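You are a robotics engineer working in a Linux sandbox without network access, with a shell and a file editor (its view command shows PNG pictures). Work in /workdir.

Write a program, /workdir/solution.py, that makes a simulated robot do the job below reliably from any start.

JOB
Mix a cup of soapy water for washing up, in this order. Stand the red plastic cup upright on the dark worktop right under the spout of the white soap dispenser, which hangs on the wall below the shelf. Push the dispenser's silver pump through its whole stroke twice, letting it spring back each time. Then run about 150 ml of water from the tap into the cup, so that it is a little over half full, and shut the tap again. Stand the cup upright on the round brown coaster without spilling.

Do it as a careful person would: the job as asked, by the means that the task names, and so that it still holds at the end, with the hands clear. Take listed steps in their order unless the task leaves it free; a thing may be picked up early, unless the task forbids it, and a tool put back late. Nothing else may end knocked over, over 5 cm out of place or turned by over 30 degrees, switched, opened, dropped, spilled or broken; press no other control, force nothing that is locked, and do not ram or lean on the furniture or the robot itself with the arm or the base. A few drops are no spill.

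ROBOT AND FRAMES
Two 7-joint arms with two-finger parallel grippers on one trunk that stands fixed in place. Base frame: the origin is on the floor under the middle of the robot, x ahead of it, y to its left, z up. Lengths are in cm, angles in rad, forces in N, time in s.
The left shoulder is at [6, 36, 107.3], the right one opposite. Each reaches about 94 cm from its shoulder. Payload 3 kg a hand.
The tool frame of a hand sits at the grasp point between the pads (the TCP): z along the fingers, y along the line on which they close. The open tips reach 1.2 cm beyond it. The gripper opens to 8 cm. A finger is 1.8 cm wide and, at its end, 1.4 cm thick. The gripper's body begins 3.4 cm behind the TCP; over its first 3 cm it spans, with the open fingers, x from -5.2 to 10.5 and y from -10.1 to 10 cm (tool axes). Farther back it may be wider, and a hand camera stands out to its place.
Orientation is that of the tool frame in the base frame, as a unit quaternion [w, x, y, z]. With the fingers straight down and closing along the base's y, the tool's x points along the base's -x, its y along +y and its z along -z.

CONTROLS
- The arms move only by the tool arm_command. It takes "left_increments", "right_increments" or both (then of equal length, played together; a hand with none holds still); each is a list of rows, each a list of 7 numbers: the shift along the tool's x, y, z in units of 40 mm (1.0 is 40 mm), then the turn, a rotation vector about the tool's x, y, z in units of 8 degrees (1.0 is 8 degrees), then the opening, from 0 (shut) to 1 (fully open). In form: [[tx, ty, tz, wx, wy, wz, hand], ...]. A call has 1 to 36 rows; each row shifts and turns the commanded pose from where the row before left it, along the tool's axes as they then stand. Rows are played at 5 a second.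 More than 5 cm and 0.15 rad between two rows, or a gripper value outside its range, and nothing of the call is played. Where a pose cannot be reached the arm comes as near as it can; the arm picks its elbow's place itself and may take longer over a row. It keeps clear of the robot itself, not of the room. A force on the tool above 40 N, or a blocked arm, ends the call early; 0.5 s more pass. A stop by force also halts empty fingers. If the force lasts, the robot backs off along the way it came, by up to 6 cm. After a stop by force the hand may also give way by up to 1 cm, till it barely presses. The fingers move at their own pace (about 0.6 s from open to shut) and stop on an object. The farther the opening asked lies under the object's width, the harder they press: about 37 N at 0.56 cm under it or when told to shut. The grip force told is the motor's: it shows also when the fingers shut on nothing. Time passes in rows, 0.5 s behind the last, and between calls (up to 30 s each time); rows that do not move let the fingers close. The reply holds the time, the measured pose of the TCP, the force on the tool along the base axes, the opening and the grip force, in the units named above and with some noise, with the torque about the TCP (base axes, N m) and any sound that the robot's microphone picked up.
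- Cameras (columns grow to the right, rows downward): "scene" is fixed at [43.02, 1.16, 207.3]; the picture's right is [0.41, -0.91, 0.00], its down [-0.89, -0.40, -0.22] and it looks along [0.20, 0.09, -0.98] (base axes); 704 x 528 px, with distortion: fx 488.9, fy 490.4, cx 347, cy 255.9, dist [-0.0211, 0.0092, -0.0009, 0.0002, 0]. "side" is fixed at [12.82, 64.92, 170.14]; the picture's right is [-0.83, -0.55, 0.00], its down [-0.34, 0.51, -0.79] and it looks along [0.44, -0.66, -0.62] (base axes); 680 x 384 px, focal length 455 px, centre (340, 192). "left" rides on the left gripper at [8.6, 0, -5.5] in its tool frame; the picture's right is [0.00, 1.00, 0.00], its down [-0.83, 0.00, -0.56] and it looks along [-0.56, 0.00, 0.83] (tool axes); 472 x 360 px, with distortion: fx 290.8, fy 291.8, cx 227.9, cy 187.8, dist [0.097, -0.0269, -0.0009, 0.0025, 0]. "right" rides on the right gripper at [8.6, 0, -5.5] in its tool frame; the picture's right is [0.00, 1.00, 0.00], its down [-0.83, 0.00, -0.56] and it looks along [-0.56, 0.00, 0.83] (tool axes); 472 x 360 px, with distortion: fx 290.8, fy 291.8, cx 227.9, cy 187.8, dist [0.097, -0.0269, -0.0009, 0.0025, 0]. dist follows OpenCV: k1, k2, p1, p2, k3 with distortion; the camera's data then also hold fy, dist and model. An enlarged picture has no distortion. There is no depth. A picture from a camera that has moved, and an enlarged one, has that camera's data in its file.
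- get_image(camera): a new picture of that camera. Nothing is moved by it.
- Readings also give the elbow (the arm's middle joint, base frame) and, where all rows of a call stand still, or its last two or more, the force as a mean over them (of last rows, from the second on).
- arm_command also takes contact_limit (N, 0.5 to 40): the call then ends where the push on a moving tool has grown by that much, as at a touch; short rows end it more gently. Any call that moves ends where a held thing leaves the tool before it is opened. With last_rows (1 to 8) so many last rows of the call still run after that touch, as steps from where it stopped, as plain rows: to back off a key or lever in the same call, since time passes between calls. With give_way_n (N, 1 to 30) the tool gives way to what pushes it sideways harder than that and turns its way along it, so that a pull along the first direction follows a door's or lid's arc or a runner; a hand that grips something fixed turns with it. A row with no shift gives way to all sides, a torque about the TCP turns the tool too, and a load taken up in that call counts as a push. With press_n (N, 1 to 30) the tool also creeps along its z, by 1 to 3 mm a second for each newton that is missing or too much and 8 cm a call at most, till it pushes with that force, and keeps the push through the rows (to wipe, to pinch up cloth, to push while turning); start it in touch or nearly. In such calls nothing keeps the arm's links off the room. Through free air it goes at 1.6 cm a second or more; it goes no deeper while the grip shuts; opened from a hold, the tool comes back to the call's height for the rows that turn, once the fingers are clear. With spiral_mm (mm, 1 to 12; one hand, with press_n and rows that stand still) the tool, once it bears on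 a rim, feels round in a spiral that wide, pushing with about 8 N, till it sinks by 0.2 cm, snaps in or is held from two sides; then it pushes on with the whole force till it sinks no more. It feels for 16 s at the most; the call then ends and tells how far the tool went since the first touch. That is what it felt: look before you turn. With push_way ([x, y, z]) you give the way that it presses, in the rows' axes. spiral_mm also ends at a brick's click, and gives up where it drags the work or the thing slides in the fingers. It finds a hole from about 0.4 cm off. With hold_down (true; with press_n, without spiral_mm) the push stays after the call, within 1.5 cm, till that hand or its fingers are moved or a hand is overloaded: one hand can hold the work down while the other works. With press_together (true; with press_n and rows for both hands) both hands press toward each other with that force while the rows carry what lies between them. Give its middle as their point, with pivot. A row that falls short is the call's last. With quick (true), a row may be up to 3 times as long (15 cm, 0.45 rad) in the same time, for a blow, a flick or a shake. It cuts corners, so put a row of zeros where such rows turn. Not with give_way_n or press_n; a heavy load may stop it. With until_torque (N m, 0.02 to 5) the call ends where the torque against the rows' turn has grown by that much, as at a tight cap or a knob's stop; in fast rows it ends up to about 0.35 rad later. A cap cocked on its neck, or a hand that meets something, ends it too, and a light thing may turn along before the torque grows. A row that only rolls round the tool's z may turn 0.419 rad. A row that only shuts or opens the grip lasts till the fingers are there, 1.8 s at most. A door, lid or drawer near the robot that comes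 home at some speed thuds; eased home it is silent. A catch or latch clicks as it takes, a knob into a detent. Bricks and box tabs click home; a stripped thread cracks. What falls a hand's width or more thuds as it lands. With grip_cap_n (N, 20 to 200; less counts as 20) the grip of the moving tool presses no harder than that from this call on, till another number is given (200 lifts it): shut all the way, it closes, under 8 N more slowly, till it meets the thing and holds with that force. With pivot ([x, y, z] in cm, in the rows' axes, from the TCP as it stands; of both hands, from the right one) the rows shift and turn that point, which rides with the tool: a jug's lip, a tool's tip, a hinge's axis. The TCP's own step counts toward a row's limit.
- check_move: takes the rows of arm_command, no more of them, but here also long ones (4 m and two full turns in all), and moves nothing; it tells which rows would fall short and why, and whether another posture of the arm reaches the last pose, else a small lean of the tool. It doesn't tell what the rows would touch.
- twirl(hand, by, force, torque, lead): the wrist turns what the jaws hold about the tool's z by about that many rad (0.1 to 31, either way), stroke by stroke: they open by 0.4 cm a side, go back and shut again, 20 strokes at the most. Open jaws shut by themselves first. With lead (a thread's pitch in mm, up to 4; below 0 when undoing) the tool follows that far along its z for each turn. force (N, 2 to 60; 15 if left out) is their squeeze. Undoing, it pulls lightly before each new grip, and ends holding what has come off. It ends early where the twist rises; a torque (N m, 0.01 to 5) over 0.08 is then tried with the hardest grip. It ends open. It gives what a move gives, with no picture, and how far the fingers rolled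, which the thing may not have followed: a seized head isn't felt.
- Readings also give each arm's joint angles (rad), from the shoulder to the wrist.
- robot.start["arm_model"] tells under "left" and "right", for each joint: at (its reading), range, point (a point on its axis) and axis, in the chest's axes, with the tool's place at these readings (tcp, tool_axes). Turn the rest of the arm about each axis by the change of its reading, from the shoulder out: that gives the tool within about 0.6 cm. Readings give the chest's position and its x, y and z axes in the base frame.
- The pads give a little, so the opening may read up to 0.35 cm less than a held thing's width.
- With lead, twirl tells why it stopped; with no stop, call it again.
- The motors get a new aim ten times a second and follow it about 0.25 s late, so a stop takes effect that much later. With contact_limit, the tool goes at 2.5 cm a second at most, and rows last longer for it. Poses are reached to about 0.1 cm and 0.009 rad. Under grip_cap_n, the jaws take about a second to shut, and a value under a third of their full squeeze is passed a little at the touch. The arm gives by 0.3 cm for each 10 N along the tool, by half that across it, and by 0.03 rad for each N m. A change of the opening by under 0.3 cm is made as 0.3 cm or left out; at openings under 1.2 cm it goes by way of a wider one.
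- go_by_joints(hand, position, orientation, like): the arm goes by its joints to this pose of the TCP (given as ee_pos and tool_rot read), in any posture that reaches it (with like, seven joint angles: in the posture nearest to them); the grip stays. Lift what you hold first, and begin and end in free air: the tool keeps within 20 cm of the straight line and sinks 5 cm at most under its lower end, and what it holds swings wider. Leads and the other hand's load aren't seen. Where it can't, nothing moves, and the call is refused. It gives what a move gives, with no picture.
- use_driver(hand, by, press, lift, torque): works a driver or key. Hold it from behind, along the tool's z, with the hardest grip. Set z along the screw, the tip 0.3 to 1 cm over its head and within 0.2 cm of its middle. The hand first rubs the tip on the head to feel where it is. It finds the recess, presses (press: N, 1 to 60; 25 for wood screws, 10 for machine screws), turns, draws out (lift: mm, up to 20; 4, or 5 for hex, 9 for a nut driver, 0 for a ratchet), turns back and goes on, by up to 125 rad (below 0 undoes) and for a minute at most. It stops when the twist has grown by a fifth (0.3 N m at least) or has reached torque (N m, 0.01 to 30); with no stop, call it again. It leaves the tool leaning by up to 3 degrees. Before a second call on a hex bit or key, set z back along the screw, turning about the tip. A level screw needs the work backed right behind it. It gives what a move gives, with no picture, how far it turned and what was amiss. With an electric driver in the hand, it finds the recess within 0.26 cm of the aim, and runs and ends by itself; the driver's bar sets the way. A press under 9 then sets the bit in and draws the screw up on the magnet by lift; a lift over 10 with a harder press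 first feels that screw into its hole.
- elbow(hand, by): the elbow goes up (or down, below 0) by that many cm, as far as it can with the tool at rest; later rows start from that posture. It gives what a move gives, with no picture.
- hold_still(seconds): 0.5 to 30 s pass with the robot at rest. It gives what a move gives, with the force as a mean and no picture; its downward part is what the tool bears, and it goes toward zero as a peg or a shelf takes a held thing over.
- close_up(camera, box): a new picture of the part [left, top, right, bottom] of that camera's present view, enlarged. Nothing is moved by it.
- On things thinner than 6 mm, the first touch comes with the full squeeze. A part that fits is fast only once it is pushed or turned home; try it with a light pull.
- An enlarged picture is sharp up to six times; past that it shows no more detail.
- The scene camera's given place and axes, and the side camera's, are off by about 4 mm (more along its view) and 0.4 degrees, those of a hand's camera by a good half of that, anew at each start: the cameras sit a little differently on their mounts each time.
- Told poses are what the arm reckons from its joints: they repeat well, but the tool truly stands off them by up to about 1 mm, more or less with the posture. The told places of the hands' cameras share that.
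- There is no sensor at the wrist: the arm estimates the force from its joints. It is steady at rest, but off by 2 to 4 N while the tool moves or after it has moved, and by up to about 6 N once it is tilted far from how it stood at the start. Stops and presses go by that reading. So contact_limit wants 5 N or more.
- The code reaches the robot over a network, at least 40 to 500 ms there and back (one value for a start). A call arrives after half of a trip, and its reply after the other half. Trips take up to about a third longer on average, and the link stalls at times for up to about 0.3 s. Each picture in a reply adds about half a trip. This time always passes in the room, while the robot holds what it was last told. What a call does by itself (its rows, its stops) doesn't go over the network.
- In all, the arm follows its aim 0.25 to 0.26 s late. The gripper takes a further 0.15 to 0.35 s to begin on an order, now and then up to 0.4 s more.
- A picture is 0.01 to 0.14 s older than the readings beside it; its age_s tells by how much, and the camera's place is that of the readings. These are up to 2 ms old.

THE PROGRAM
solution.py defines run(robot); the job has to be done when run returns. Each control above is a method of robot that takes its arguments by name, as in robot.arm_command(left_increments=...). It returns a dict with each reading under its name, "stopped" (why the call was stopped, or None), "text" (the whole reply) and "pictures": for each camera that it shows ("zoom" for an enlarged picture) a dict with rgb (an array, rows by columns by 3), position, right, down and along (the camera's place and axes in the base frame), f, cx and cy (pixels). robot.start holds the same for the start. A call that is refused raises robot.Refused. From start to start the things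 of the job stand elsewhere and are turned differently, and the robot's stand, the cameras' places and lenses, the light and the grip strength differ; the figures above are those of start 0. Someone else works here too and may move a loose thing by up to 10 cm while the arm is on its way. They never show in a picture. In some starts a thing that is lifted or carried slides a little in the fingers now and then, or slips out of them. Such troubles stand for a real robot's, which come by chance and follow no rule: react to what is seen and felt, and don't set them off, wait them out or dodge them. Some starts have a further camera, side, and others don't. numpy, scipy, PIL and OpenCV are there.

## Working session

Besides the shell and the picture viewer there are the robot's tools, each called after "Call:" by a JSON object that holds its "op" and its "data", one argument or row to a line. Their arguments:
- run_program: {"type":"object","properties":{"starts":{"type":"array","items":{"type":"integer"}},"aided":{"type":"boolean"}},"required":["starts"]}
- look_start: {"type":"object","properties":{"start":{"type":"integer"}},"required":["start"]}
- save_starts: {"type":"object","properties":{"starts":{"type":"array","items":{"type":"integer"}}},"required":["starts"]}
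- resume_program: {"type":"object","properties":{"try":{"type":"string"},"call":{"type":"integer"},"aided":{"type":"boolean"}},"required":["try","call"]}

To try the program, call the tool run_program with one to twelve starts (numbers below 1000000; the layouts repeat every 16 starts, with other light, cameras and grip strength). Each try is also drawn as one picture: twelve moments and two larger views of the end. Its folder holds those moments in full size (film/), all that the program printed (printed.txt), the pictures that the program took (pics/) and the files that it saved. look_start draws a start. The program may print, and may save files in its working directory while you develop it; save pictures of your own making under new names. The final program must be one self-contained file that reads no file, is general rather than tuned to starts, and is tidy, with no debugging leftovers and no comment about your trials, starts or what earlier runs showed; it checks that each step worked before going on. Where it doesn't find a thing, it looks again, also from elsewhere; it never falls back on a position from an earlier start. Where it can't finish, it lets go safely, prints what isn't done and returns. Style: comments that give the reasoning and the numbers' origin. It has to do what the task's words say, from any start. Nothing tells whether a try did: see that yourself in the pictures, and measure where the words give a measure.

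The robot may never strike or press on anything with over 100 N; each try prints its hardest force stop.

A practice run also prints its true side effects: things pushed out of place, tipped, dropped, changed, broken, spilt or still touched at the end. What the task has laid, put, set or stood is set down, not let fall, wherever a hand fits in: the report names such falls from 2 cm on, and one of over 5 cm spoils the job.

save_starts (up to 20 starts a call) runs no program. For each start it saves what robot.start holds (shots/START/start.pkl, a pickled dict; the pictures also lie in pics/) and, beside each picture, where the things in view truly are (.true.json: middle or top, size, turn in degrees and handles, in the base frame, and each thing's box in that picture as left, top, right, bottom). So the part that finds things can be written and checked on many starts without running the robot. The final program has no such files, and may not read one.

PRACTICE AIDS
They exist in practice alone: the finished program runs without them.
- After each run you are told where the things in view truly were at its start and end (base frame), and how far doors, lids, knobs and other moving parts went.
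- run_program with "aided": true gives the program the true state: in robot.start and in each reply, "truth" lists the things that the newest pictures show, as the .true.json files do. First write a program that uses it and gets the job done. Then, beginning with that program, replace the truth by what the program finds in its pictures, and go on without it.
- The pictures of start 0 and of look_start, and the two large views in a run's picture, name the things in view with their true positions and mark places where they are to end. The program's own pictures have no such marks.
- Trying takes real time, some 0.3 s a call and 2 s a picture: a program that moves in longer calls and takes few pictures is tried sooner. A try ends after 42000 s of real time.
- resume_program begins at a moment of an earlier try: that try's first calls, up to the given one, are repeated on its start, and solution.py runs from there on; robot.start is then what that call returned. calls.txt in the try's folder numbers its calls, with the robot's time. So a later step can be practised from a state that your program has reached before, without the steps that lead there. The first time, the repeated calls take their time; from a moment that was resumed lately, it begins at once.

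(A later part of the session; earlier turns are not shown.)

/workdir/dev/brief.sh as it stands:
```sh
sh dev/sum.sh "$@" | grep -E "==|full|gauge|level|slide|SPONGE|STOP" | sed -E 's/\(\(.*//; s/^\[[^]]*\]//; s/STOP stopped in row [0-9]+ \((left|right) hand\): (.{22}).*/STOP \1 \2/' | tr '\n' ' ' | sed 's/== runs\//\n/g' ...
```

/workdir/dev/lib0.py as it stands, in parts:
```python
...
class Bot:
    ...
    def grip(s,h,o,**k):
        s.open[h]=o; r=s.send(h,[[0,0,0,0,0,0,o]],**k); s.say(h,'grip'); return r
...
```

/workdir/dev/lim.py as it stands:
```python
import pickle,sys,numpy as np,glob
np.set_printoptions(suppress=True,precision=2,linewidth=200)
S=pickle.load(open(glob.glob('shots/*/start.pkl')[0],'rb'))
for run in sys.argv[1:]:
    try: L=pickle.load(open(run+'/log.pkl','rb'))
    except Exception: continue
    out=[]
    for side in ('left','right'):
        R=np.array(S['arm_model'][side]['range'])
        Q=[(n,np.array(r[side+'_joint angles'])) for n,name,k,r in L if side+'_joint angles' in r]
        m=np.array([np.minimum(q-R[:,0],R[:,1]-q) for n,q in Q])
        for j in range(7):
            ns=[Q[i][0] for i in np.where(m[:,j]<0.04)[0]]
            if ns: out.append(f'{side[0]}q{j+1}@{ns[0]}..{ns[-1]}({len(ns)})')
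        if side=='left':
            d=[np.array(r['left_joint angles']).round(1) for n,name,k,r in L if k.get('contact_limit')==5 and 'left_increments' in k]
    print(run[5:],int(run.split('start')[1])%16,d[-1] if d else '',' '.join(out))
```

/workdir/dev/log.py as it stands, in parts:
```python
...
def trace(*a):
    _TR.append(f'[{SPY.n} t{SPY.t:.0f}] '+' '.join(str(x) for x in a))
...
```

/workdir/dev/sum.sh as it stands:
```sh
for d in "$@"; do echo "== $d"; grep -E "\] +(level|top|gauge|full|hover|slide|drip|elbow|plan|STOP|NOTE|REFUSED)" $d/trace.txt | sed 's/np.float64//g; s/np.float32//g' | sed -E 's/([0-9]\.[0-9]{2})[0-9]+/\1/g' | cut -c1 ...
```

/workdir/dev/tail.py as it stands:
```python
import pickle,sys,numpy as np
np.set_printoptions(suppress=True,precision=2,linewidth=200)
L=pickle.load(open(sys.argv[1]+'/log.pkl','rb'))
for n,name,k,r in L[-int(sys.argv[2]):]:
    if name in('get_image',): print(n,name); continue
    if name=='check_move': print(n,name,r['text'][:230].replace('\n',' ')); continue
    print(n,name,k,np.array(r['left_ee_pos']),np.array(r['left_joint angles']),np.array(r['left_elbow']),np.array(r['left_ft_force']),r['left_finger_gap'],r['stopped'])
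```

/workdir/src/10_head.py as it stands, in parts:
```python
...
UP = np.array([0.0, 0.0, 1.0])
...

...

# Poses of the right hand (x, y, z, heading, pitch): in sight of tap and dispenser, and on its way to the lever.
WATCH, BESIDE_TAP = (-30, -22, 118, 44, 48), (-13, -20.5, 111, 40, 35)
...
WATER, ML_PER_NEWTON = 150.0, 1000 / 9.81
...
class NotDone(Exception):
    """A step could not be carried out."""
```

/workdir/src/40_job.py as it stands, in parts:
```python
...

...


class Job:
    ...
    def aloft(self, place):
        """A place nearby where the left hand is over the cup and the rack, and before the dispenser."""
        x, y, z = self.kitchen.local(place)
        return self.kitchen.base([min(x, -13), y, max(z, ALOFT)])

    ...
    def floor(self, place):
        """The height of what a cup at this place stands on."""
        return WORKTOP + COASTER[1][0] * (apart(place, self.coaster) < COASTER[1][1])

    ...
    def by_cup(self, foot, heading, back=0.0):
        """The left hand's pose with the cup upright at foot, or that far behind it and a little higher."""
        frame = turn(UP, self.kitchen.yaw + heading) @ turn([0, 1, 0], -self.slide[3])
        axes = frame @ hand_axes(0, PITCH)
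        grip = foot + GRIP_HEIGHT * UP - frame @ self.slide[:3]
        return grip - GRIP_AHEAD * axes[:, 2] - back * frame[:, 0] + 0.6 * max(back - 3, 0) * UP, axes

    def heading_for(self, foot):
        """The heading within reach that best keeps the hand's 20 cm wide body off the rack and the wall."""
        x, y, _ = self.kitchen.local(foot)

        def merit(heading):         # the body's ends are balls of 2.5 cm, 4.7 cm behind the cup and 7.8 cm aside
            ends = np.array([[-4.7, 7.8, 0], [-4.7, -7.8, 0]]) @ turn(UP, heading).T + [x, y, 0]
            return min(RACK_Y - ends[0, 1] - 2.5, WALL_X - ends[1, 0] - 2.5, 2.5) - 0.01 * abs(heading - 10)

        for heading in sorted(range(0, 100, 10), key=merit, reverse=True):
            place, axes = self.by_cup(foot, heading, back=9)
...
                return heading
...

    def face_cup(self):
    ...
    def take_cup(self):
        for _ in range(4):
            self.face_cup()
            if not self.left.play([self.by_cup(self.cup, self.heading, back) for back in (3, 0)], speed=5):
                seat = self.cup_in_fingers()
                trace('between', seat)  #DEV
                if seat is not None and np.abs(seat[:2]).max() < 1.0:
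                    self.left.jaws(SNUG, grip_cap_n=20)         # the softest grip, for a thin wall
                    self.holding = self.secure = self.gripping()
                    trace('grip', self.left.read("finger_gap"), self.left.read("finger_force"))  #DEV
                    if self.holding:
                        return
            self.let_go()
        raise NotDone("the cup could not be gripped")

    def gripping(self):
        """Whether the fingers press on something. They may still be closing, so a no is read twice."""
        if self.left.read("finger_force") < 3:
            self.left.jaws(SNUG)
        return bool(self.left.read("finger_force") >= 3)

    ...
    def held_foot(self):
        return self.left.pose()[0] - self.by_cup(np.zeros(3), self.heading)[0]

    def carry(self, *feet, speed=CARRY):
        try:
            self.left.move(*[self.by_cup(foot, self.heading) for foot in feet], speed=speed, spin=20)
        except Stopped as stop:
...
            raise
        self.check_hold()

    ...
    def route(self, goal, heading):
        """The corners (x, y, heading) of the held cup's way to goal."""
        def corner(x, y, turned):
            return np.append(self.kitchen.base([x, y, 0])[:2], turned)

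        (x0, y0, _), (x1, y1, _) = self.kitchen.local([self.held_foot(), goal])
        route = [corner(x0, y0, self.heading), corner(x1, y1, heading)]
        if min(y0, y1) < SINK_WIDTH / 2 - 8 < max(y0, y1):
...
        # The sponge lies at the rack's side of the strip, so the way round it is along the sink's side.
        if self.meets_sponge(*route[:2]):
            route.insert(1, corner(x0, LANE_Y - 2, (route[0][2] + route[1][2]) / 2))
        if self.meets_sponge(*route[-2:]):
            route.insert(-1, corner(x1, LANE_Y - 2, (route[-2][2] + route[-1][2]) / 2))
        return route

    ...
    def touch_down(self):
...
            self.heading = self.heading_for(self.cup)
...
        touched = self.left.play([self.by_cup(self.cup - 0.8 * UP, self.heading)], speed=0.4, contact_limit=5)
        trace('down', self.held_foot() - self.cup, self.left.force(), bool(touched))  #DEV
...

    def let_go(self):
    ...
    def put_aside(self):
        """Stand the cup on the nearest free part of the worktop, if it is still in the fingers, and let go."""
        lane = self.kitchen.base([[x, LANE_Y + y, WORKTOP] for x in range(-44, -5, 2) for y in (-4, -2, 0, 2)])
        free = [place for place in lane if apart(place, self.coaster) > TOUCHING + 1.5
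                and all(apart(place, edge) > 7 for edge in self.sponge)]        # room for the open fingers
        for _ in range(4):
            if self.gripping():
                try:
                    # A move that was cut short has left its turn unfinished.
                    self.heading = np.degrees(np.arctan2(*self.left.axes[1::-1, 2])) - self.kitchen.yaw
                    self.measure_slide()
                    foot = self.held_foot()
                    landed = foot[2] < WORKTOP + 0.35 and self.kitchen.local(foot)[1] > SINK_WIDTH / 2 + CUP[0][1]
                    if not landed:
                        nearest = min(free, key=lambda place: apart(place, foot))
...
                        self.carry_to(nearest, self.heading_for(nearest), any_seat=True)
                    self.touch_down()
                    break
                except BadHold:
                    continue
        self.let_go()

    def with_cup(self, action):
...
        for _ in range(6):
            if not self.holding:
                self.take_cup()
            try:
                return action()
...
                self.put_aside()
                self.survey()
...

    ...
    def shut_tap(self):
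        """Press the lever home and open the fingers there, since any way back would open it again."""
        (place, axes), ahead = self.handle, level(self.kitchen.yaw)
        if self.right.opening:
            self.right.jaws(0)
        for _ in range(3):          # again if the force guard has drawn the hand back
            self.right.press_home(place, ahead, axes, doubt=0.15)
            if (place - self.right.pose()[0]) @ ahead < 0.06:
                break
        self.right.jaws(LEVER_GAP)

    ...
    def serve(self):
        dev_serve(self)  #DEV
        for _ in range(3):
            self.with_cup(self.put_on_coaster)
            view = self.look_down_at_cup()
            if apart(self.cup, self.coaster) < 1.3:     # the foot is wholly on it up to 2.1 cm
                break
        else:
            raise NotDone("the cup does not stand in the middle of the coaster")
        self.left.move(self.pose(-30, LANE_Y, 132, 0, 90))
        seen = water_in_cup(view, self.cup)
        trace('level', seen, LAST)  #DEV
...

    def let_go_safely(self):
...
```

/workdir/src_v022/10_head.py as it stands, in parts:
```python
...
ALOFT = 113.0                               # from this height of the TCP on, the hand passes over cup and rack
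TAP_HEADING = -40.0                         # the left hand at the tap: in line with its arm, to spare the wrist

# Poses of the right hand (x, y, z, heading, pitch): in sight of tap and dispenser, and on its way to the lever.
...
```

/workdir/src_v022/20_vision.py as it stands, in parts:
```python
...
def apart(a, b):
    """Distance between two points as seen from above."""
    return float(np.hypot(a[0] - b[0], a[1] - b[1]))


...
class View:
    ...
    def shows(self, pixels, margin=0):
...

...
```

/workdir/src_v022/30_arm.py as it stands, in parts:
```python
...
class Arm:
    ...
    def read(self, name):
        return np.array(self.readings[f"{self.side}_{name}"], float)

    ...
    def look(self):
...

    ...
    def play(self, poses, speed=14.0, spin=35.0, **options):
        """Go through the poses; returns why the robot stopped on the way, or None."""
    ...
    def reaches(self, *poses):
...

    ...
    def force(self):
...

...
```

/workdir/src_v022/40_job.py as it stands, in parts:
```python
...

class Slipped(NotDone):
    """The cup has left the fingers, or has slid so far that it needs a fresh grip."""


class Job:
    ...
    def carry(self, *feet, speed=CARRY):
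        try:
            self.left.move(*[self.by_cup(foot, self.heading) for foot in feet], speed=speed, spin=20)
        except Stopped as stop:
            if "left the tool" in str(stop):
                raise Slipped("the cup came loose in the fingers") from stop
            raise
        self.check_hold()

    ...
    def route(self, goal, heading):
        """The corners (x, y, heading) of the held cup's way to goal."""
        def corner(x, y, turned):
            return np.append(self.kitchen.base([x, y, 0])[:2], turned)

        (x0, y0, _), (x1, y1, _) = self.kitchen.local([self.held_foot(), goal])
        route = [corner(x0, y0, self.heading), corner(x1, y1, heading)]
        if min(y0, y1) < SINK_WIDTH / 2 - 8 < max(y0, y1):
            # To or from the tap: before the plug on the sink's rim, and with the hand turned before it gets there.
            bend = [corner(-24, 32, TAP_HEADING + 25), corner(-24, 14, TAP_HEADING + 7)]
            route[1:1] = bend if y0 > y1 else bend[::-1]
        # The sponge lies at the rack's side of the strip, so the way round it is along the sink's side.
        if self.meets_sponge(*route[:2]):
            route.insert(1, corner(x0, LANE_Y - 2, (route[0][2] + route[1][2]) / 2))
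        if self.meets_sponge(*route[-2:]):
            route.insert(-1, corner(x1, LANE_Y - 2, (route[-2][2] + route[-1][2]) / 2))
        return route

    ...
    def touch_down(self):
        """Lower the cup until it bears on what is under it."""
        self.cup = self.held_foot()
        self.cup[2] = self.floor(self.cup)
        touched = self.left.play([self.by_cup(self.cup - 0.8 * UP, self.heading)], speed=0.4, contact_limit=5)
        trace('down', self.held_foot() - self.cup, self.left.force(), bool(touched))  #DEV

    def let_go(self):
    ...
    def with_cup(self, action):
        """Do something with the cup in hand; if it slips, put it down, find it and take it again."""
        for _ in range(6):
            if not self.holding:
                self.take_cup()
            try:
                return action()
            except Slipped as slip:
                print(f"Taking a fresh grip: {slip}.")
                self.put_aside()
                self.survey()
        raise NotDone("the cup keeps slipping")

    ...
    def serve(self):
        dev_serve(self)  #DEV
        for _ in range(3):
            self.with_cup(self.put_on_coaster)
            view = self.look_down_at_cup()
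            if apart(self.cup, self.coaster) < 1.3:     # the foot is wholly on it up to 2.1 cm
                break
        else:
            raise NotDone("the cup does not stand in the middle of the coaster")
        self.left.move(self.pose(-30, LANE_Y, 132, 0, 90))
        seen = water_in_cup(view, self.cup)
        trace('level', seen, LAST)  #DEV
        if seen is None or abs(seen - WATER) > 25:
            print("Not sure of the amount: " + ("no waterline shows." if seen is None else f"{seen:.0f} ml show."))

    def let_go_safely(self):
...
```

```bash
cd /workdir; cp -r src src_v022; python3 - <<'E'
import re
p='src/10_head.py'; s=open(p).read()
s=s.replace("""TAP_HEADING = -40.0                         # the left hand at the tap: in line with its arm, to spare the wrist
""","""
# The cup's way to the tap (x, y, heading) passes before the plug on the sink's rim. By the arm model the wrist
# winds up to its limit if the hand points along the arm, so these headings stay 15 to 40 degrees left of that.
TO_TAP, TAP_HEADING = ((-24, 32, 15), (-24, 14, -5)), -30.0
""")
open(p,'w').write(s)

p='src/40_job.py'; s=open(p).read()
s=s.replace('''class Slipped(NotDone):
    """The cup has left the fingers, or has slid so far that it needs a fresh grip."""''','''class BadHold(NotDone):
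    """The cup needs a fresh grip: it has slid or left the fingers, or the arm has wound up to its limits."""''')
s=s.replace('Slipped','BadHold')
s=s.replace('''            # To or from the tap: before the plug on the sink's rim, and with the hand turned before it gets there.
            bend = [corner(-24, 32, TAP_HEADING + 25), corner(-24, 14, TAP_HEADING + 7)]
            route[1:1] = bend if y0 > y1 else bend[::-1]
''','''            route[1:1] = [corner(*bend) for bend in (TO_TAP if y0 > y1 else TO_TAP[::-1])]
''')
s=s.replace('''            place, axes = self.by_cup(foot, heading, back=9)
            if self.left.reaches((self.aloft(place), axes), (place, axes), self.by_cup(foot, heading)):
                return heading
        raise NotDone(f"the left hand does not reach {foot.round()}")
''','''            place, axes = self.by_cup(foot, heading, back=9)
            way_in = [(self.aloft(place), axes), (place, axes), self.by_cup(foot - 0.5 * UP, heading)]
            if self.left.reaches(*(way_in[::-1] if self.holding else way_in)):
                return heading
        raise (BadHold if self.holding else NotDone)(f"the left hand does not reach {foot.round()}")
''')
s=s.replace('''            if "left the tool" in str(stop):
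                raise BadHold("the cup came loose in the fingers") from stop
            raise
''','''            if "left the tool" in str(stop) or "does not reach" in str(stop):
                raise BadHold(str(stop)) from stop
            raise
''')
s=s.replace('''        """Lower the cup until it bears on what is under it."""
        self.cup = self.held_foot()
        self.cup[2] = self.floor(self.cup)
        touched = self.left.play([self.by_cup(self.cup - 0.8 * UP, self.heading)], speed=0.4, contact_limit=5)
        trace('down', self.held_foot() - self.cup, self.left.force(), bool(touched))  #DEV
''','''        """Lower the cup until it bears on what is under it, at a heading at which the hand can also draw back."""
        hanging = self.held_foot()
        self.cup = np.append(hanging[:2], self.floor(hanging))
        if not self.left.reaches(*[self.by_cup(self.cup - 0.5 * UP, self.heading, back) for back in (0, 8)]):
            self.heading = self.heading_for(self.cup)
            trace('slide TURN', self.heading)  #DEV
            self.carry(hanging)
        touched = self.left.play([self.by_cup(self.cup - 0.8 * UP, self.heading)], speed=0.4, contact_limit=5)
        trace('down', self.held_foot() - self.cup, self.left.force(), bool(touched))  #DEV
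        if not touched and self.held_foot()[2] > self.cup[2] + 0.3:
            raise BadHold("the left arm does not get the cup down")
''')
s=s.replace('''        for _ in range(3):
            if self.gripping():
                try:''','''        for _ in range(4):
            if self.gripping():
                try:''')
s=s.replace('''                        nearest = min(free, key=lambda place: apart(place, foot))
''','''                        nearest = min(free, key=lambda place: apart(place, foot))
                        free = [place for place in free if apart(place, nearest) > 5] or free   # for another try
''')
s=s.replace('''        """Do something with the cup in hand; if it slips, put it down, find it and take it again."""''','''        """Do something with the cup in hand; if the hold goes bad, put it down, find it and take it again."""''')
s=s.replace('''            except BadHold as slip:
                print(f"Taking a fresh grip: {slip}.")''','''            except BadHold as trouble:
                print(f"Taking a fresh grip: {trouble}.")''')
s=s.replace('raise NotDone("the cup keeps slipping")','raise NotDone("no grip on the cup lasts")')
s=s.replace('''        if seen is None or abs(seen - WATER) > 25:
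            print("Not sure of the amount: " + ("no waterline shows." if seen is None else f"{seen:.0f} ml show."))
''','''        print("No waterline shows in the last look." if seen is None else f"The last look shows {seen:.0f} ml.")
''')
open(p,'w').write(s)
E
diff -r src_v022 src | grep -c '^[<>]'; sh dev/build.sh
```

```text
54
1217 solution.py
```

Call:
{"op": "run_program", "data": {
  "starts": [85,79,77,87,84,78,80,88,76,75,74,81]
}}

```text
start 85: the program ran to its end; ended at 438 s after 309 calls; force stops 0; side effects: none; picture: runs/023_start85/film.png
truly, at the start (base frame, cm): plastic cup middle [31.8, 29.2, 96.0], turned -141.0 degrees; spot under the soap dispenser top [73.0, 21.0, 91.0], turned -90.0 degrees; dish soap pump middle [74.4, 21.0, 121.9], slid to -0.0 (shut 0.0, open 1.1); coaster middle [37.0, 16.8, 91.3], turned -172.0 degrees; tumbler middle [72.6, 10.0, 161.6], turned -90.0 degrees
truly, at the end (base frame, cm): plastic cup middle [36.7, 16.4, 96.6], turned 135.0 degrees; spot under the soap dispenser top [73.0, 21.0, 91.0], turned -90.0 degrees; dish soap pump middle [74.4, 21.0, 121.9], slid to -0.0 (shut 0.0, open 1.1); coaster middle [37.0, 16.8, 91.3], turned -172.0 degrees; tap spout middle [70.0, -17.0, 118.2], turned to 0.0 degrees (shut 0.0, open 60.0); tumbler middle [72.6, 10.0, 161.6], turned -90.0 degrees; tap lever middle [77.8, -23.0, 98.2], turned to 0.0 degrees (shut 0.0, open 40.0); sponge middle [43.0, 33.0, 92.6]
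truly, parts that move: dish soap pump slides from 0 (shut) to 11 (open) mm: -0 at the start, -0 to 11 on the way, -0 at the end; tap spout turns from 0 (shut) to 60 (open) degrees: 0 at the start, 0 to 0 on the way, 0 at the end; tap lever turns from 0 (shut) to 40 (open) degrees: 0 at the start, 0 to 4.7 on the way, 0 at the end; top sink unit drawer slides from 0 (shut) to 475 (open) mm: 0 at the start, 0 to 0 on the way, 0 at the end
The last look shows 142 ml.
The cup of soapy water stands on the coaster.

start 79: the program ran to its end; ended at 324 s after 253 calls; force stops 1, the hardest at 40 N; side effects: none; picture: runs/023_start79/film.png
truly, at the start (base frame, cm): plastic cup middle [34.4, 20.5, 96.0], turned 4.0 degrees; spot under the soap dispenser top [73.0, 21.0, 91.0], turned -90.0 degrees; dish soap pump middle [74.4, 21.0, 121.9], slid to -0.0 (shut 0.0, open 1.1); coaster middle [48.5, 26.3, 91.3], turned -106.0 degrees; tap spout middle [70.0, -17.0, 118.2], turned to 0.0 degrees (shut 0.0, open 60.0); kitchen timer middle [70.6, 38.0, 158.7], turned -90.0 degrees; tumbler middle [72.6, 28.0, 161.6], turned -90.0 degrees; tumbler middle [72.6, 19.0, 161.6], turned -90.0 degrees; dial middle [70.6, 38.0, 161.8], turned to 0.0 degrees (shut 0.0, open 355.0); tumbler middle [72.6, 10.0, 161.6], turned -90.0 degrees; spice jar middle [72.6, 49.0, 162.0], turned -90.0 degrees
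truly, at the end (base frame, cm): plastic cup middle [48.1, 26.0, 96.6], turned 14.0 degrees; spot under the soap dispenser top [73.0, 21.0, 91.0], turned -90.0 degrees; dish soap pump middle [74.4, 21.0, 121.9], slid to -0.0 (shut 0.0, open 1.1); coaster middle [48.5, 26.3, 91.3], turned -106.0 degrees; tap spout middle [70.0, -17.0, 118.2], turned to -0.0 degrees (shut 0.0, open 60.0); tumbler middle [72.6, 19.0, 161.6], turned -90.0 degrees; tumbler middle [72.6, 28.0, 161.6], turned -90.0 degrees; tumbler middle [72.6, 10.0, 161.6], turned -90.0 degrees; tap lever middle [77.8, -23.0, 98.2], turned to 0.0 degrees (shut 0.0, open 40.0); kitchen timer middle [70.6, 38.0, 158.7], turned -90.0 degrees; dial middle [70.6, 38.0, 161.8], turned to 0.0 degrees (shut 0.0, open 355.0); sponge middle [36.9, 33.0, 92.6]; ice tub lid middle [52.0, -75.0, 94.3], turned -90.0 degrees
truly, parts that move: dish soap pump slides from 0 (shut) to 11 (open) mm: -0 at the start, -0 to 11 on the way, -0 at the end; tap spout turns from 0 (shut) to 60 (open) degrees: 0 at the start, 0 to 0 on the way, -0 at the end; dial turns from 0 (shut) to 355 (open) degrees: 0 at the start, 0 to 0 on the way, 0 at the end; tap lever turns from 0 (shut) to 40 (open) degrees: 0 at the start, 0 to 4.8 on the way, 0 at the end
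The last look shows 145 ml.
The cup of soapy water stands on the coaster.

start 77: the program ran to its end; ended at 393 s after 301 calls; force stops 0; side effects: none; picture: runs/023_start77/film.png
truly, at the start (base frame, cm): plastic cup middle [27.0, 18.5, 96.0], turned 71.0 degrees; spot under the soap dispenser top [73.0, 26.0, 91.0], turned -90.0 degrees; dish soap pump middle [74.4, 26.0, 121.9], slid to -0.0 (shut 0.0, open 1.1); coaster middle [53.8, 31.6, 91.3], turned 171.0 degrees; kitchen timer middle [70.6, 43.0, 158.7], turned -90.0 degrees; tumbler middle [72.6, 33.0, 161.6], turned -90.0 degrees; tumbler middle [72.6, 24.0, 161.6], turned -90.0 degrees; dial middle [70.6, 43.0, 161.8], turned to 0.0 degrees (shut 0.0, open 355.0); tumbler middle [72.6, 15.0, 161.6], turned -90.0 degrees
truly, at the end (base frame, cm): plastic cup middle [53.7, 31.6, 96.6], turned 80.0 degrees; spot under the soap dispenser top [73.0, 26.0, 91.0], turned -90.0 degrees; dish soap pump middle [74.4, 26.0, 121.9], slid to -0.0 (shut 0.0, open 1.1); coaster middle [53.8, 31.6, 91.3], turned 171.0 degrees; tap spout middle [70.0, -12.0, 118.2], turned to 0.0 degrees (shut 0.0, open 60.0); tumbler middle [72.6, 24.0, 161.6], turned -90.0 degrees; tumbler middle [72.6, 33.0, 161.6], turned -90.0 degrees; tumbler middle [72.6, 15.0, 161.6], turned -90.0 degrees; tap lever middle [77.8, -18.0, 98.2], turned to 0.0 degrees (shut 0.0, open 40.0); kitchen timer middle [70.6, 43.0, 158.7], turned -90.0 degrees; dial middle [70.6, 43.0, 161.8], turned to 0.0 degrees (shut 0.0, open 355.0); sponge middle [33.1, 38.0, 92.6]
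truly, parts that move: dish soap pump slides from 0 (shut) to 11 (open) mm: -0 at the start, -0 to 11 on the way, -0 at the end; dial turns from 0 (shut) to 355 (open) degrees: 0 at the start, 0 to 0 on the way, 0 at the end; tap spout turns from 0 (shut) to 60 (open) degrees: 0 at the start, 0 to 0 on the way, 0 at the end; tap lever turns from 0 (shut) to 40 (open) degrees: 0 at the start, 0 to 4.5 on the way, 0 at the end; top sink unit drawer slides from 0 (shut) to 475 (open) mm: 0 at the start, 0 to 0 on the way, 0 at the end; second sink unit drawer slides from 0 (shut) to 475 (open) mm: 0 at the start, 0 to 0 on the way, 0 at the end
The last look shows 158 ml.
The cup of soapy water stands on the coaster.

start 87: the program ran to its end; ended at 372 s after 274 calls; force stops 0; side effects: none; picture: runs/023_start87/film.png
truly, at the start (base frame, cm): plastic cup middle [33.7, 18.2, 96.0], turned -110.0 degrees; spot under the soap dispenser top [78.0, 21.0, 91.0], turned -90.0 degrees; dish soap pump middle [79.4, 21.0, 121.9], slid to -0.0 (shut 0.0, open 1.1); coaster middle [51.2, 22.6, 91.3], turned -109.0 degrees; tap spout middle [75.0, -17.0, 118.2], turned to 0.0 degrees (shut 0.0, open 60.0); tumbler middle [77.6, 28.0, 161.6], turned -90.0 degrees; tumbler middle [77.6, 19.0, 161.6], turned -90.0 degrees
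truly, at the end (base frame, cm): plastic cup middle [52.1, 22.8, 96.6], turned -110.0 degrees; spot under the soap dispenser top [78.0, 21.0, 91.0], turned -90.0 degrees; dish soap pump middle [79.4, 21.0, 121.9], slid to -0.0 (shut 0.0, open 1.1); coaster middle [51.2, 22.6, 91.3], turned -109.0 degrees; tap spout middle [75.0, -17.0, 118.2], turned to 0.0 degrees (shut 0.0, open 60.0); tumbler middle [77.6, 19.0, 161.6], turned -90.0 degrees; tumbler middle [77.6, 28.0, 161.6], turned -90.0 degrees; tumbler middle [77.6, 10.0, 161.6], turned -90.0 degrees; tap lever middle [82.8, -23.0, 98.2], turned to 0.0 degrees (shut 0.0, open 40.0); sponge middle [39.1, 33.0, 92.6]
truly, parts that move: dish soap pump slides from 0 (shut) to 11 (open) mm: -0 at the start, -0 to 11 on the way, -0 at the end; tap spout turns from 0 (shut) to 60 (open) degrees: 0 at the start, 0 to 0 on the way, 0 at the end; tap lever turns from 0 (shut) to 40 (open) degrees: 0 at the start, 0 to 4.4 on the way, 0 at the end; top sink unit drawer slides from 0 (shut) to 475 (open) mm: 0 at the start, 0 to 0 on the way, 0 at the end
The last look shows 149 ml.
The cup of soapy water stands on the coaster.

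start 84: the program ran to its end; ended at 355 s after 223 calls; force stops 0; side effects: none; picture: runs/023_start84/film.png
truly, at the start (base frame, cm): plastic cup middle [40.7, 27.6, 96.0], turned 3.0 degrees; spot under the soap dispenser top [73.0, 26.0, 91.0], turned -90.0 degrees; dish soap pump middle [74.4, 26.0, 121.9], slid to -0.0 (shut 0.0, open 1.1); coaster middle [52.6, 19.0, 91.5], turned -5.0 degrees; tumbler middle [72.6, 33.0, 161.6], turned -90.0 degrees; tumbler middle [72.6, 24.0, 161.6], turned -90.0 degrees; sponge middle [44.0, 38.0, 92.6]; tumbler middle [72.6, 15.0, 161.6], turned -90.0 degrees; tap spout middle [70.0, -12.0, 118.2], turned to 0.0 degrees (shut 0.0, open 60.0)
truly, at the end (base frame, cm): plastic cup middle [52.6, 19.0, 96.8], turned -9.0 degrees; spot under the soap dispenser top [73.0, 26.0, 91.0], turned -90.0 degrees; dish soap pump middle [74.4, 26.0, 121.9], slid to -0.0 (shut 0.0, open 1.1); coaster middle [52.6, 19.0, 91.5], turned -5.0 degrees; tap spout middle [70.0, -12.0, 118.2], turned to -0.0 degrees (shut 0.0, open 60.0); tumbler middle [72.6, 24.0, 161.6], turned -90.0 degrees; tumbler middle [72.6, 33.0, 161.6], turned -90.0 degrees; tumbler middle [72.6, 15.0, 161.6], turned -90.0 degrees; tap lever middle [77.8, -18.0, 98.2], turned to 0.0 degrees (shut 0.0, open 40.0); sponge middle [44.0, 38.0, 92.6]
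truly, parts that move: dish soap pump slides from 0 (shut) to 11 (open) mm: -0 at the start, -0 to 11 on the way, -0 at the end; tap spout turns from 0 (shut) to 60 (open) degrees: 0 at the start, 0 to 0 on the way, -0 at the end; tap lever turns from 0 (shut) to 40 (open) degrees: 0 at the start, 0 to 4.8 on the way, 0 at the end
The last look shows 141 ml.
The cup of soapy water stands on the coaster.

start 78: the program ran to its end; ended at 336 s after 259 calls; force stops 0; side effects: none; picture: runs/023_start78/film.png
truly, at the start (base frame, cm): plastic cup middle [36.7, 17.8, 96.0], turned -34.0 degrees; spot under the soap dispenser top [73.0, 21.0, 91.0], turned -90.0 degrees; dish soap pump middle [74.4, 21.0, 121.9], slid to -0.0 (shut 0.0, open 1.1); coaster middle [53.5, 17.1, 91.3], turned -68.0 degrees; tumbler middle [72.6, 28.0, 161.6], turned -90.0 degrees; tumbler middle [72.6, 19.0, 161.6], turned -90.0 degrees; tumbler middle [72.6, 10.0, 161.6], turned -90.0 degrees
truly, at the end (base frame, cm): plastic cup middle [53.4, 17.2, 96.6], turned -42.0 degrees; spot under the soap dispenser top [73.0, 21.0, 91.0], turned -90.0 degrees; dish soap pump middle [74.4, 21.0, 121.9], slid to -0.0 (shut 0.0, open 1.1); coaster middle [53.5, 17.1, 91.3], turned -68.0 degrees; tap spout middle [70.0, -17.0, 118.2], turned to 0.0 degrees (shut 0.0, open 60.0); tumbler middle [72.6, 19.0, 161.6], turned -90.0 degrees; tumbler middle [72.6, 28.0, 161.6], turned -90.0 degrees; tumbler middle [72.6, 10.0, 161.6], turned -90.0 degrees; tap lever middle [77.8, -23.0, 98.2], turned to 0.0 degrees (shut 0.0, open 40.0); sponge middle [35.6, 33.0, 92.6]; ice tub lid middle [52.0, -75.0, 94.3], turned -90.0 degrees
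truly, parts that move: dish soap pump slides from 0 (shut) to 11 (open) mm: -0 at the start, -0 to 11 on the way, -0 at the end; tap spout turns from 0 (shut) to 60 (open) degrees: 0 at the start, 0 to 0 on the way, 0 at the end; tap lever turns from 0 (shut) to 40 (open) degrees: 0 at the start, 0 to 4.9 on the way, 0 at the end
The last look shows 149 ml.
The cup of soapy water stands on the coaster.

start 80: the program ran to its end; ended at 176 s after 144 calls; force stops 0; side effects: beaker tipped; picture: runs/023_start80/film.png
truly, at the start (base frame, cm): plastic cup middle [44.4, 17.7, 96.0], turned 91.0 degrees; spot under the soap dispenser top [78.0, 21.0, 91.0], turned -90.0 degrees; dish soap pump middle [79.4, 21.0, 121.9], slid to -0.0 (shut 0.0, open 1.1); coaster middle [62.9, 25.2, 91.3], turned 157.0 degrees; kitchen timer middle [75.6, 38.0, 158.7], turned -90.0 degrees; dial middle [75.6, 38.0, 161.8], turned to 0.0 degrees (shut 0.0, open 355.0); tumbler middle [77.6, 28.0, 161.6], turned -90.0 degrees; tap spout middle [75.0, -17.0, 118.2], turned to 0.0 degrees (shut 0.0, open 60.0); spice jar middle [77.6, 49.0, 162.0], turned -90.0 degrees; tumbler middle [77.6, 19.0, 161.6], turned -90.0 degrees; salt shaker middle [75.6, 57.0, 161.4], turned -90.0 degrees; tumbler middle [77.6, 10.0, 161.6], turned -90.0 degrees; sponge middle [51.6, 33.0, 92.6]
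truly, at the end (base frame, cm): plastic cup middle [58.9, 9.8, 94.5], turned 40.0 degrees; spot under the soap dispenser top [78.0, 21.0, 91.0], turned -90.0 degrees; dish soap pump middle [79.4, 21.0, 121.9], slid to -0.0 (shut 0.0, open 1.1); coaster middle [62.9, 25.2, 91.3], turned 157.0 degrees; tap spout middle [75.0, -17.0, 118.2], turned to 0.0 degrees (shut 0.0, open 60.0); tap lever middle [82.8, -23.0, 98.2], turned to 0.0 degrees (shut 0.0, open 40.0); ice tub lid middle [57.0, -75.0, 94.3], turned -90.0 degrees
truly, parts that move: dish soap pump slides from 0 (shut) to 11 (open) mm: -0 at the start, -0 to 11 on the way, -0 at the end; dial turns from 0 (shut) to 355 (open) degrees: 0 at the start, 0 to 0 on the way, 0 at the end; tap spout turns from 0 (shut) to 60 (open) degrees: 0 at the start, 0 to 0 on the way, 0 at the end; tap lever turns from 0 (shut) to 40 (open) degrees: 0 at the start, 0 to 0 on the way, 0 at the end
Taking a fresh grip: the left arm was stopped in row 10 (left hand): the held thing left the tool; the commanded pose is now the measured one.
Stopped: no upright cup is to be seen. Not done: 150 ml of water into the cup, the cup onto the coaster.

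start 88: the program ran to its end; ended at 375 s after 271 calls; force stops 0; side effects: none; picture: runs/023_start88/film.png
truly, at the start (base frame, cm): plastic cup middle [35.1, 11.3, 96.0], turned -23.0 degrees; spot under the soap dispenser top [73.0, 16.0, 91.0], turned -90.0 degrees; dish soap pump middle [74.4, 16.0, 121.9], slid to -0.0 (shut 0.0, open 1.1); coaster middle [78.1, 17.3, 91.3], turned 13.0 degrees; tap spout middle [70.0, -22.0, 118.2], turned to 0.0 degrees (shut 0.0, open 60.0); tumbler middle [72.6, 14.0, 161.6], turned -90.0 degrees; tumbler middle [72.6, 5.0, 161.6], turned -90.0 degrees
truly, at the end (base frame, cm): plastic cup middle [78.7, 20.1, 96.6], turned -3.0 degrees; spot under the soap dispenser top [73.0, 16.0, 91.0], turned -90.0 degrees; dish soap pump middle [74.4, 16.0, 121.9], slid to -0.0 (shut 0.0, open 1.1); coaster middle [79.0, 20.4, 91.3], turned 12.0 degrees; tap spout middle [70.0, -22.0, 118.2], turned to 0.0 degrees (shut 0.0, open 60.0); tumbler middle [72.6, 14.0, 161.6], turned -90.0 degrees; tumbler middle [72.6, 5.0, 161.6], turned -90.0 degrees; tap lever middle [77.8, -28.0, 98.2], turned to 0.0 degrees (shut 0.0, open 40.0); sponge middle [46.3, 28.0, 92.6]
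truly, parts that move: dish soap pump slides from 0 (shut) to 11 (open) mm: -0 at the start, -0 to 11 on the way, -0 at the end; tap spout turns from 0 (shut) to 60 (open) degrees: 0 at the start, 0 to 0 on the way, 0 at the end; tap lever turns from 0 (shut) to 40 (open) degrees: 0 at the start, 0 to 3.7 on the way, 0 at the end
The last look shows 149 ml.
The cup of soapy water stands on the coaster.

start 76: the program ran to its end; ended at 421 s after 251 calls; force stops 0; side effects: none; picture: runs/023_start76/film.png
truly, at the start (base frame, cm): plastic cup middle [44.4, 14.1, 96.0], turned 142.0 degrees; spot under the soap dispenser top [78.0, 21.0, 91.0], turned -90.0 degrees; dish soap pump middle [79.4, 21.0, 121.9], slid to -0.0 (shut 0.0, open 1.1); coaster middle [57.9, 19.7, 91.3], turned 95.0 degrees; kitchen timer middle [75.6, 38.0, 158.7], turned -90.0 degrees; tumbler middle [77.6, 28.0, 161.6], turned -90.0 degrees; tumbler middle [77.6, 19.0, 161.6], turned -90.0 degrees; tumbler middle [77.6, 10.0, 161.6], turned -90.0 degrees; sponge middle [48.3, 33.0, 92.6]
truly, at the end (base frame, cm): plastic cup middle [58.1, 20.0, 96.6], turned 141.0 degrees; spot under the soap dispenser top [78.0, 21.0, 91.0], turned -90.0 degrees; dish soap pump middle [79.4, 21.0, 121.9], slid to -0.0 (shut 0.0, open 1.1); coaster middle [57.9, 19.7, 91.3], turned 95.0 degrees; tap spout middle [75.0, -17.0, 118.2], turned to -0.0 degrees (shut 0.0, open 60.0); tumbler middle [77.6, 19.0, 161.6], turned -90.0 degrees; tumbler middle [77.6, 28.0, 161.6], turned -90.0 degrees; tumbler middle [77.6, 10.0, 161.6], turned -90.0 degrees; tap lever middle [82.8, -23.0, 98.2], turned to 0.0 degrees (shut 0.0, open 40.0); kitchen timer middle [75.6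, 38.0, 158.7], turned -90.0 degrees; sponge middle [48.3, 33.0, 92.6]
truly, parts that move: dish soap pump slides from 0 (shut) to 11 (open) mm: -0 at the start, -0 to 11 on the way, -0 at the end; tap spout turns from 0 (shut) to 60 (open) degrees: 0 at the start, 0 to 0 on the way, -0 at the end; tap lever turns from 0 (shut) to 40 (open) degrees: 0 at the start, 0 to 4.1 on the way, 0 at the end
The last look shows 146 ml.
The cup of soapy water stands on the coaster.

start 75: the program ran to its end; ended at 405 s after 288 calls; force stops 0; side effects: none; picture: runs/023_start75/film.png
truly, at the start (base frame, cm): plastic cup middle [34.6, 14.5, 96.0], turned -113.0 degrees; spot under the soap dispenser top [73.0, 16.0, 91.0], turned -90.0 degrees; dish soap pump middle [74.4, 16.0, 121.9], slid to -0.0 (shut 0.0, open 1.1); coaster middle [53.0, 16.0, 91.3], turned -148.0 degrees; tap spout middle [70.0, -22.0, 118.2], turned to 0.0 degrees (shut 0.0, open 60.0); tumbler middle [72.6, 5.0, 161.6], turned -90.0 degrees
truly, at the end (base frame, cm): plastic cup middle [53.1, 16.1, 96.6], turned -113.0 degrees; spot under the soap dispenser top [73.0, 16.0, 91.0], turned -90.0 degrees; dish soap pump middle [74.4, 16.0, 121.9], slid to -0.0 (shut 0.0, open 1.1); coaster middle [53.0, 16.0, 91.3], turned -148.0 degrees; tap spout middle [70.0, -22.0, 118.2], turned to 0.0 degrees (shut 0.0, open 60.0); tumbler middle [72.6, 5.0, 161.6], turned -90.0 degrees; tap lever middle [77.8, -28.0, 98.2], turned to 0.0 degrees (shut 0.0, open 40.0); sponge middle [37.5, 28.0, 92.6]; ice tub lid middle [52.0, -80.0, 94.3], turned -90.0 degrees
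truly, parts that move: dish soap pump slides from 0 (shut) to 11 (open) mm: -0 at the start, -0 to 11 on the way, -0 at the end; tap spout turns from 0 (shut) to 60 (open) degrees: 0 at the start, 0 to 0 on the way, 0 at the end; tap lever turns from 0 (shut) to 40 (open) degrees: 0 at the start, 0 to 4.5 on the way, 0 at the end; top sink unit drawer slides from 0 (shut) to 475 (open) mm: 0 at the start, 0 to 0 on the way, 0 at the end
The last look shows 151 ml.
The cup of soapy water stands on the coaster.

start 74: the program ran to its end; ended at 433 s after 266 calls; force stops 0; side effects: none; picture: runs/023_start74/film.png
truly, at the start (base frame, cm): plastic cup middle [48.0, 10.7, 96.0], turned -81.0 degrees; spot under the soap dispenser top [78.0, 16.0, 91.0], turned -90.0 degrees; dish soap pump middle [79.4, 16.0, 121.9], slid to -0.0 (shut 0.0, open 1.1); coaster middle [74.5, 13.7, 91.3], turned 118.0 degrees; tumbler middle [77.6, 14.0, 161.6], turned -90.0 degrees; tap spout middle [75.0, -22.0, 118.2], turned to 0.0 degrees (shut 0.0, open 60.0); tumbler middle [77.6, 5.0, 161.6], turned -90.0 degrees
truly, at the end (base frame, cm): plastic cup middle [71.8, 12.1, 96.6], turned -93.0 degrees; spot under the soap dispenser top [78.0, 16.0, 91.0], turned -90.0 degrees; dish soap pump middle [79.4, 16.0, 121.9], slid to -0.0 (shut 0.0, open 1.1); coaster middle [71.8, 11.9, 91.3], turned 116.0 degrees; tap spout middle [75.0, -22.0, 118.2], turned to -0.0 degrees (shut 0.0, open 60.0); tumbler middle [77.6, 14.0, 161.6], turned -90.0 degrees; tumbler middle [77.6, 5.0, 161.6], turned -90.0 degrees; tap lever middle [82.8, -28.0, 98.2], turned to -0.0 degrees (shut 0.0, open 40.0); sponge middle [52.0, 28.0, 92.6]
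truly, parts that move: dish soap pump slides from 0 (shut) to 11 (open) mm: -0 at the start, -0 to 11 on the way, -0 at the end; tap spout turns from 0 (shut) to 60 (open) degrees: 0 at the start, 0 to 0 on the way, -0 at the end; tap lever turns from 0 (shut) to 40 (open) degrees: 0 at the start, 0 to 4.2 on the way, -0 at the end
The last look shows 143 ml.
The cup of soapy water stands on the coaster.

start 81: the program ran to its end; ended at 397 s after 262 calls; force stops 0; side effects: none; picture: runs/023_start81/film.png
truly, at the start (base frame, cm): plastic cup middle [54.9, 15.2, 96.0], turned 77.0 degrees; spot under the soap dispenser top [78.0, 16.0, 91.0], turned -90.0 degrees; dish soap pump middle [79.4, 16.0, 121.9], slid to -0.0 (shut 0.0, open 1.1); coaster middle [69.9, 12.1, 91.3], turned -110.0 degrees
truly, at the end (base frame, cm): plastic cup middle [69.5, 11.9, 96.6], turned 47.0 degrees; spot under the soap dispenser top [78.0, 16.0, 91.0], turned -90.0 degrees; dish soap pump middle [79.4, 16.0, 121.9], slid to -0.0 (shut 0.0, open 1.1); coaster middle [69.9, 12.1, 91.3], turned -110.0 degrees; tap spout middle [75.0, -22.0, 118.2], turned to 0.0 degrees (shut 0.0, open 60.0); tumbler middle [77.6, 5.0, 161.6], turned -90.0 degrees; tap lever middle [82.8, -28.0, 98.2], turned to -0.0 degrees (shut 0.0, open 40.0); sponge middle [39.8, 28.0, 92.6]; ice tub lid middle [57.0, -80.0, 94.3], turned -90.0 degrees
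truly, parts that move: dish soap pump slides from 0 (shut) to 11 (open) mm: -0 at the start, -0 to 11 on the way, -0 at the end; tap spout turns from 0 (shut) to 60 (open) degrees: 0 at the start, 0 to 0 on the way, 0 at the end; tap lever turns from 0 (shut) to 40 (open) degrees: 0 at the start, 0 to 4.4 on the way, -0 at the end
The last look shows 146 ml.
The cup of soapy water stands on the coaster.
```

```bash
cd /workdir; sh dev/brief.sh runs/023_*; python3 dev/lim.py runs/023_*; tail -14 runs/023_start80/trace.txt | cut -c1-200; python3 dev/tail.py runs/023_start80 34 | cut -c1-230; ls runs/023_start80/pics | tail -12
```

```text
023_start74  full 4.06 123  gauge 137.66   gauge 150.71   level 143.42  
023_start75  full 5.19 129  gauge 130.53   gauge 143.42   gauge 155.12   level 150.71  
023_start76  full 4.29 126  gauge 136.22   gauge 149.24   level 146.32  
023_start77  full 5.04 125  gauge 124.90   gauge 143.42   gauge 159.57   level 158.08  
023_start78  full 5.31 129  gauge 139.09   gauge 158.08   level 149.24  
023_start79    STOP left the force on the tool   full 5.58 127  gauge 130.53   gauge 147.78   level 144.87  
023_start80  slide [-0.16 -0.02 -0.43  5.59]  slide [-1.21  0.01 -0.32  5.28]    STOP left the held thing left th 
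023_start81  full 4.61 124  gauge 133.37   gauge 152.17   level 146.32  
023_start84  full 4.98 129  gauge 149.24   level 140.53  
023_start85  full 5.44 126  gauge 133.37   gauge 143.42   gauge 153.65   level 141.97  
023_start87  slide [-0.26 -0.01 -0.41  5.21]  slide [-0.25 -0.06 -0.38  5.37]  slide [-0.3   0.01 -0.37  4.92]  slide [-0.28 -0.03 -0.38  4.59]  slide [-0.27 -0.05 -0.42  4.74]  slide [-0.2  -0.05 -0.42  5.46]  slide [-0.29 -0.02 -0.35  5.54]  full 4.41 125  slide [-0.27  0.02 -0.35  5.21]  gauge 141.97   slide [-0.24 -0.03 -0.4   5.38]  gauge 155.12   slide [-0.21 -0.03 -0.41  5.47]  slide [-0.28 -0.06 -0.4   4.63]  slide [-0.3  -0.02 -0.37  4.81]  slide [-0.28 -0.01 -0.37  5.14]  slide [-0.28  0.03 -0.4   4.65]  slide [-0.3   0.01 -0.36  4.62]  slide [-0.28 -0.02 -0.4   4.67]  level 149.24  
023_start88  full 3.97 121  gauge 119.33   gauge 149.24   level 149.24  
023_start74 10 [ 0.3  0.3  0.   2.  -1.4  0.4  1.7] 
023_start75 11 [-0.4 -0.2  0.8  2.5 -1.5  0.3  2. ] lq4@22..24(2) lq7@26..28(2)
023_start76 12 [ 0.2 -0.   0.1  2.4 -1.7  0.3  2. ] lq4@21..21(1)
023_start77 13 [-0.9 -0.4  1.1  2.6 -0.9  0.5  1.9] lq4@31..33(2)
023_start78 14 [ 0.  -0.2  0.4  2.6 -1.6  0.4  2. ] lq4@24..26(2) lq7@253..254(2)
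023_start79 15 [-0.3 -0.4  0.7  2.7 -1.1  0.6  2. ] lq4@27..34(4)
023_start80 0 [-2.1 -0.7  2.3  1.9  0.7  0.   0. ] lq4@21..21(1) lq7@122..130(7)
023_start81 1 [ 0.3  0.3  0.1  2.  -1.4  0.4  1.8] 
023_start84 4 [-0.1 -0.2  0.5  2.6 -1.6  0.3  2. ] lq4@24..24(1) lq7@24..38(4)
023_start85 5 [ 0.3 -0.7  0.4  3.  -1.1  0.4  1.8] lq4@32..305(7) lq7@22..22(1)
023_start87 7 [ 1.7 -0.9 -1.2  2.7 -2.   1.3  2. ] lq4@24..34(6) lq7@26..250(7)
023_start88 8 [ 0.1  0.5  0.3  1.7 -1.3  0.7  1.8] lq4@21..27(4)
[85 t109]    home 0.1 0.33 [-15.9   2.4  -1.7] None
[86 t111]    home 0.1 0.19 [-17.3   1.5  -1.7] None
[87 t113]    home 0.1 0.16 [-20.9   1.7  -2.8] None
[88 t115]    home 0.1 0.16 [-24.1   1.7  -3.1] None
[89 t117]    home 0.1 0.15 [-29.1   3.1  -3.2] None
[100 t130] survey [77.8  20.83 91.  ] [62.82 25.13 91.  ] 22
[104 t134] face 10 [ 68.35  19.16 113.  ] [77.89 21.03 91.  ]
[106 t136] face 10 [ 68.45  19.37 103.04] [77.96 20.84 91.  ]
[108 t137] face 10 [ 71.96  19.78 100.94] [78.27 20.93 91.  ]
[110 t140] between [-0.    0.05  0.01  1.29]
[111 t141] grip 7.09 17.4
[120 t148] slide [-0.16 -0.02 -0.43  5.59]
[123 t152] slide [-1.21  0.01 -0.32  5.28]
[125 t154]   STOP stopped in row 10 (left hand): the held thing left the tool; the commanded pose is now the measured one
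111 arm_command {'grip_cap_n': 20, 'left_increments': 1} [77.59 20.86 99.31] [ 0.12  0.46  0.05  1.83 -1.38  0.27  1.59] [ 27.12  32.99 132.1 ] [-0.9 -2.7  0.7] 7.09 None
112 check_move every row is in reach
113 arm_command {'left_increments': 3} [ 77.51  20.86 100.82] [ 0.11  0.43  0.06  1.84 -1.33  0.28  1.54] [ 26.4   33.19 132.6 ] [ 0.7 -0.5 -0.7] 7.09 None
114 get_image
115 check_move every row is in reach
116 arm_command {'left_increments': 10} [ 71.1   18.77 100.78] [ 0.18  0.28  0.06  2.03 -1.44  0.33  1.72] [ 22.3   32.61 135.4 ] [-2.3  1.7 -0.5] 7.09 None
117 get_image
118 check_move every row is in reach
119 arm_command {'left_increments': 10} [ 64.63  16.69 100.8 ] [ 0.24  0.14  0.09  2.21 -1.48  0.41  1.85] [ 17.89  32.39 137.49] [ 0.9  1.  -0.1] 7.18 None
120 get_image
121 check_move every row is in reach
122 arm_command {'left_increments': 10} [ 58.12  14.54 101.35] [ 0.3  -0.01  0.14  2.38 -1.59  0.55  2.07] [ 13.21  32.48 138.99] [-0.1  2.4 -0.2] 7.17 None
123 get_image
124 check_move every row is in reach
125 arm_command {'left_increments': 13} [ 58.9    8.36 101.25] [-0.18  0.1   0.72  2.28 -1.65  0.57  2.06] [ 16.19  32.3  138.1 ] [-1.6 -0.3  0.6] 6.45 stopped in row 10 (left hand): the held thing left the tool; the commanded pos
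126 arm_command {'left_increments': 1} [ 58.89   8.35 101.25] [-0.18  0.1   0.72  2.28 -1.65  0.57  2.05] [ 16.19  32.3  138.1 ] [-1.1  0.1 -0.4] 6.56 None
127 arm_command {'left_increments': 1} [ 58.9    8.36 101.25] [-0.18  0.1   0.72  2.28 -1.65  0.57  2.05] [ 16.19  32.3  138.1 ] [-1.2  0.1 -0.1] 6.56 None
128 arm_command {'left_increments': 1} [ 58.9    8.36 101.25] [-0.18  0.1   0.72  2.28 -1.65  0.57  2.05] [ 16.19  32.3  138.1 ] [-1.   0.1 -0.3] 6.56 None
129 arm_command {'left_increments': 1} [ 58.9    8.36 101.25] [-0.18  0.1   0.72  2.28 -1.65  0.57  2.05] [ 16.19  32.3  138.1 ] [-1.3  0.1 -0.3] 6.56 None
130 arm_command {'left_increments': 1} [ 58.9    8.36 101.25] [-0.18  0.1   0.72  2.28 -1.65  0.57  2.05] [ 16.19  32.3  138.1 ] [-0.9  0.1 -0.2] 7.95 None
131 arm_command {'left_increments': 8} [ 51.99   7.45 105.19] [-0.13 -0.19  0.73  2.45 -1.37  0.48  1.94] [  6.71  30.59 139.49] [ 0.9  1.1 -0.1] 7.95 None
132 arm_command {'left_increments': 3} [ 51.99   7.4  112.99] [-0.02 -0.34  0.61  2.43 -1.02  0.48  1.58] [  2.01  31.2  139.41] [ 1.2  0.8 -1.6] 7.95 None
133 arm_command {'left_increments': 9} [ 49.6   19.66 132.04] [ 0.27 -0.43  0.13  1.96 -0.16  1.33  0.68] [  0.2   36.5  139.39] [-0.9 -1.1  0.9] 7.95 None
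134 go_by_joints {'hand': 'left', 'position': [41.7, 19.75, 132.0], 'like': [np.float64(0.024), np.float64(-0.11), np.float64(-0.016), np.float64(1.422), np.float64(-0.002), np.float64(1.829), np.float64(0.007)], 'orientation': [-
135 arm_command {'left_increments': 1} [ 41.7   19.75 132.  ] [ 0.16 -0.28  0.16  1.68  0.14  2.    0.36] [  5.01  34.8  139.9 ] [-1.1  3.5  2. ] 7.95 None
136 get_image
137 arm_command {'left_increments': 6} [ 49.67  25.78 131.97] [ 0.07 -0.5   0.17  2.02 -0.09  1.31  0.5 ] [ -2.21  35.11 138.9 ] [-1.4  1.3  1.3] 7.95 None
138 go_by_joints {'hand': 'left', 'position': [52.7, 25.75, 132.0], 'like': [np.float64(0.024), np.float64(-0.11), np.float64(-0.016), np.float64(1.422), np.float64(-0.002), np.float64(1.829), np.float64(0.007)], 'orientation': [-
139 arm_command {'left_increments': 1} [ 52.65  25.83 131.99] [ 0.1  -0.18  0.1   1.62  0.02  1.73  0.2 ] [  8.48  34.91 139.8 ] [ 0.6 -0.6  0.7] 7.95 None
140 get_image
141 arm_command {'left_increments': 6} [ 49.71  11.77 132.  ] [ 0.15 -0.33  0.36  1.84 -0.13  1.36  0.79] [  2.7   33.59 139.69] [0.2 2.  0.3] 7.95 None
142 go_by_joints {'hand': 'left', 'position': [41.7, 11.75, 132.0], 'like': [np.float64(0.024), np.float64(-0.11), np.float64(-0.016), np.float64(1.422), np.float64(-0.002), np.float64(1.829), np.float64(0.007)], 'orientation': [-
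143 arm_command {'left_increments': 1} [ 41.62  11.75 132.02] [ 0.17 -0.02  0.28  1.42  0.28  2.2   0.57] [ 12.7   32.51 139.09] [ 0.7  2.2 -0.2] 7.95 None
144 get_image
139_left.json
139_left.png
143_left.json
143_left.png
146_left.json
146_left.png
161_left.json
161_left.png
165_left.json
165_left.png
170_left.json
170_left.png
```

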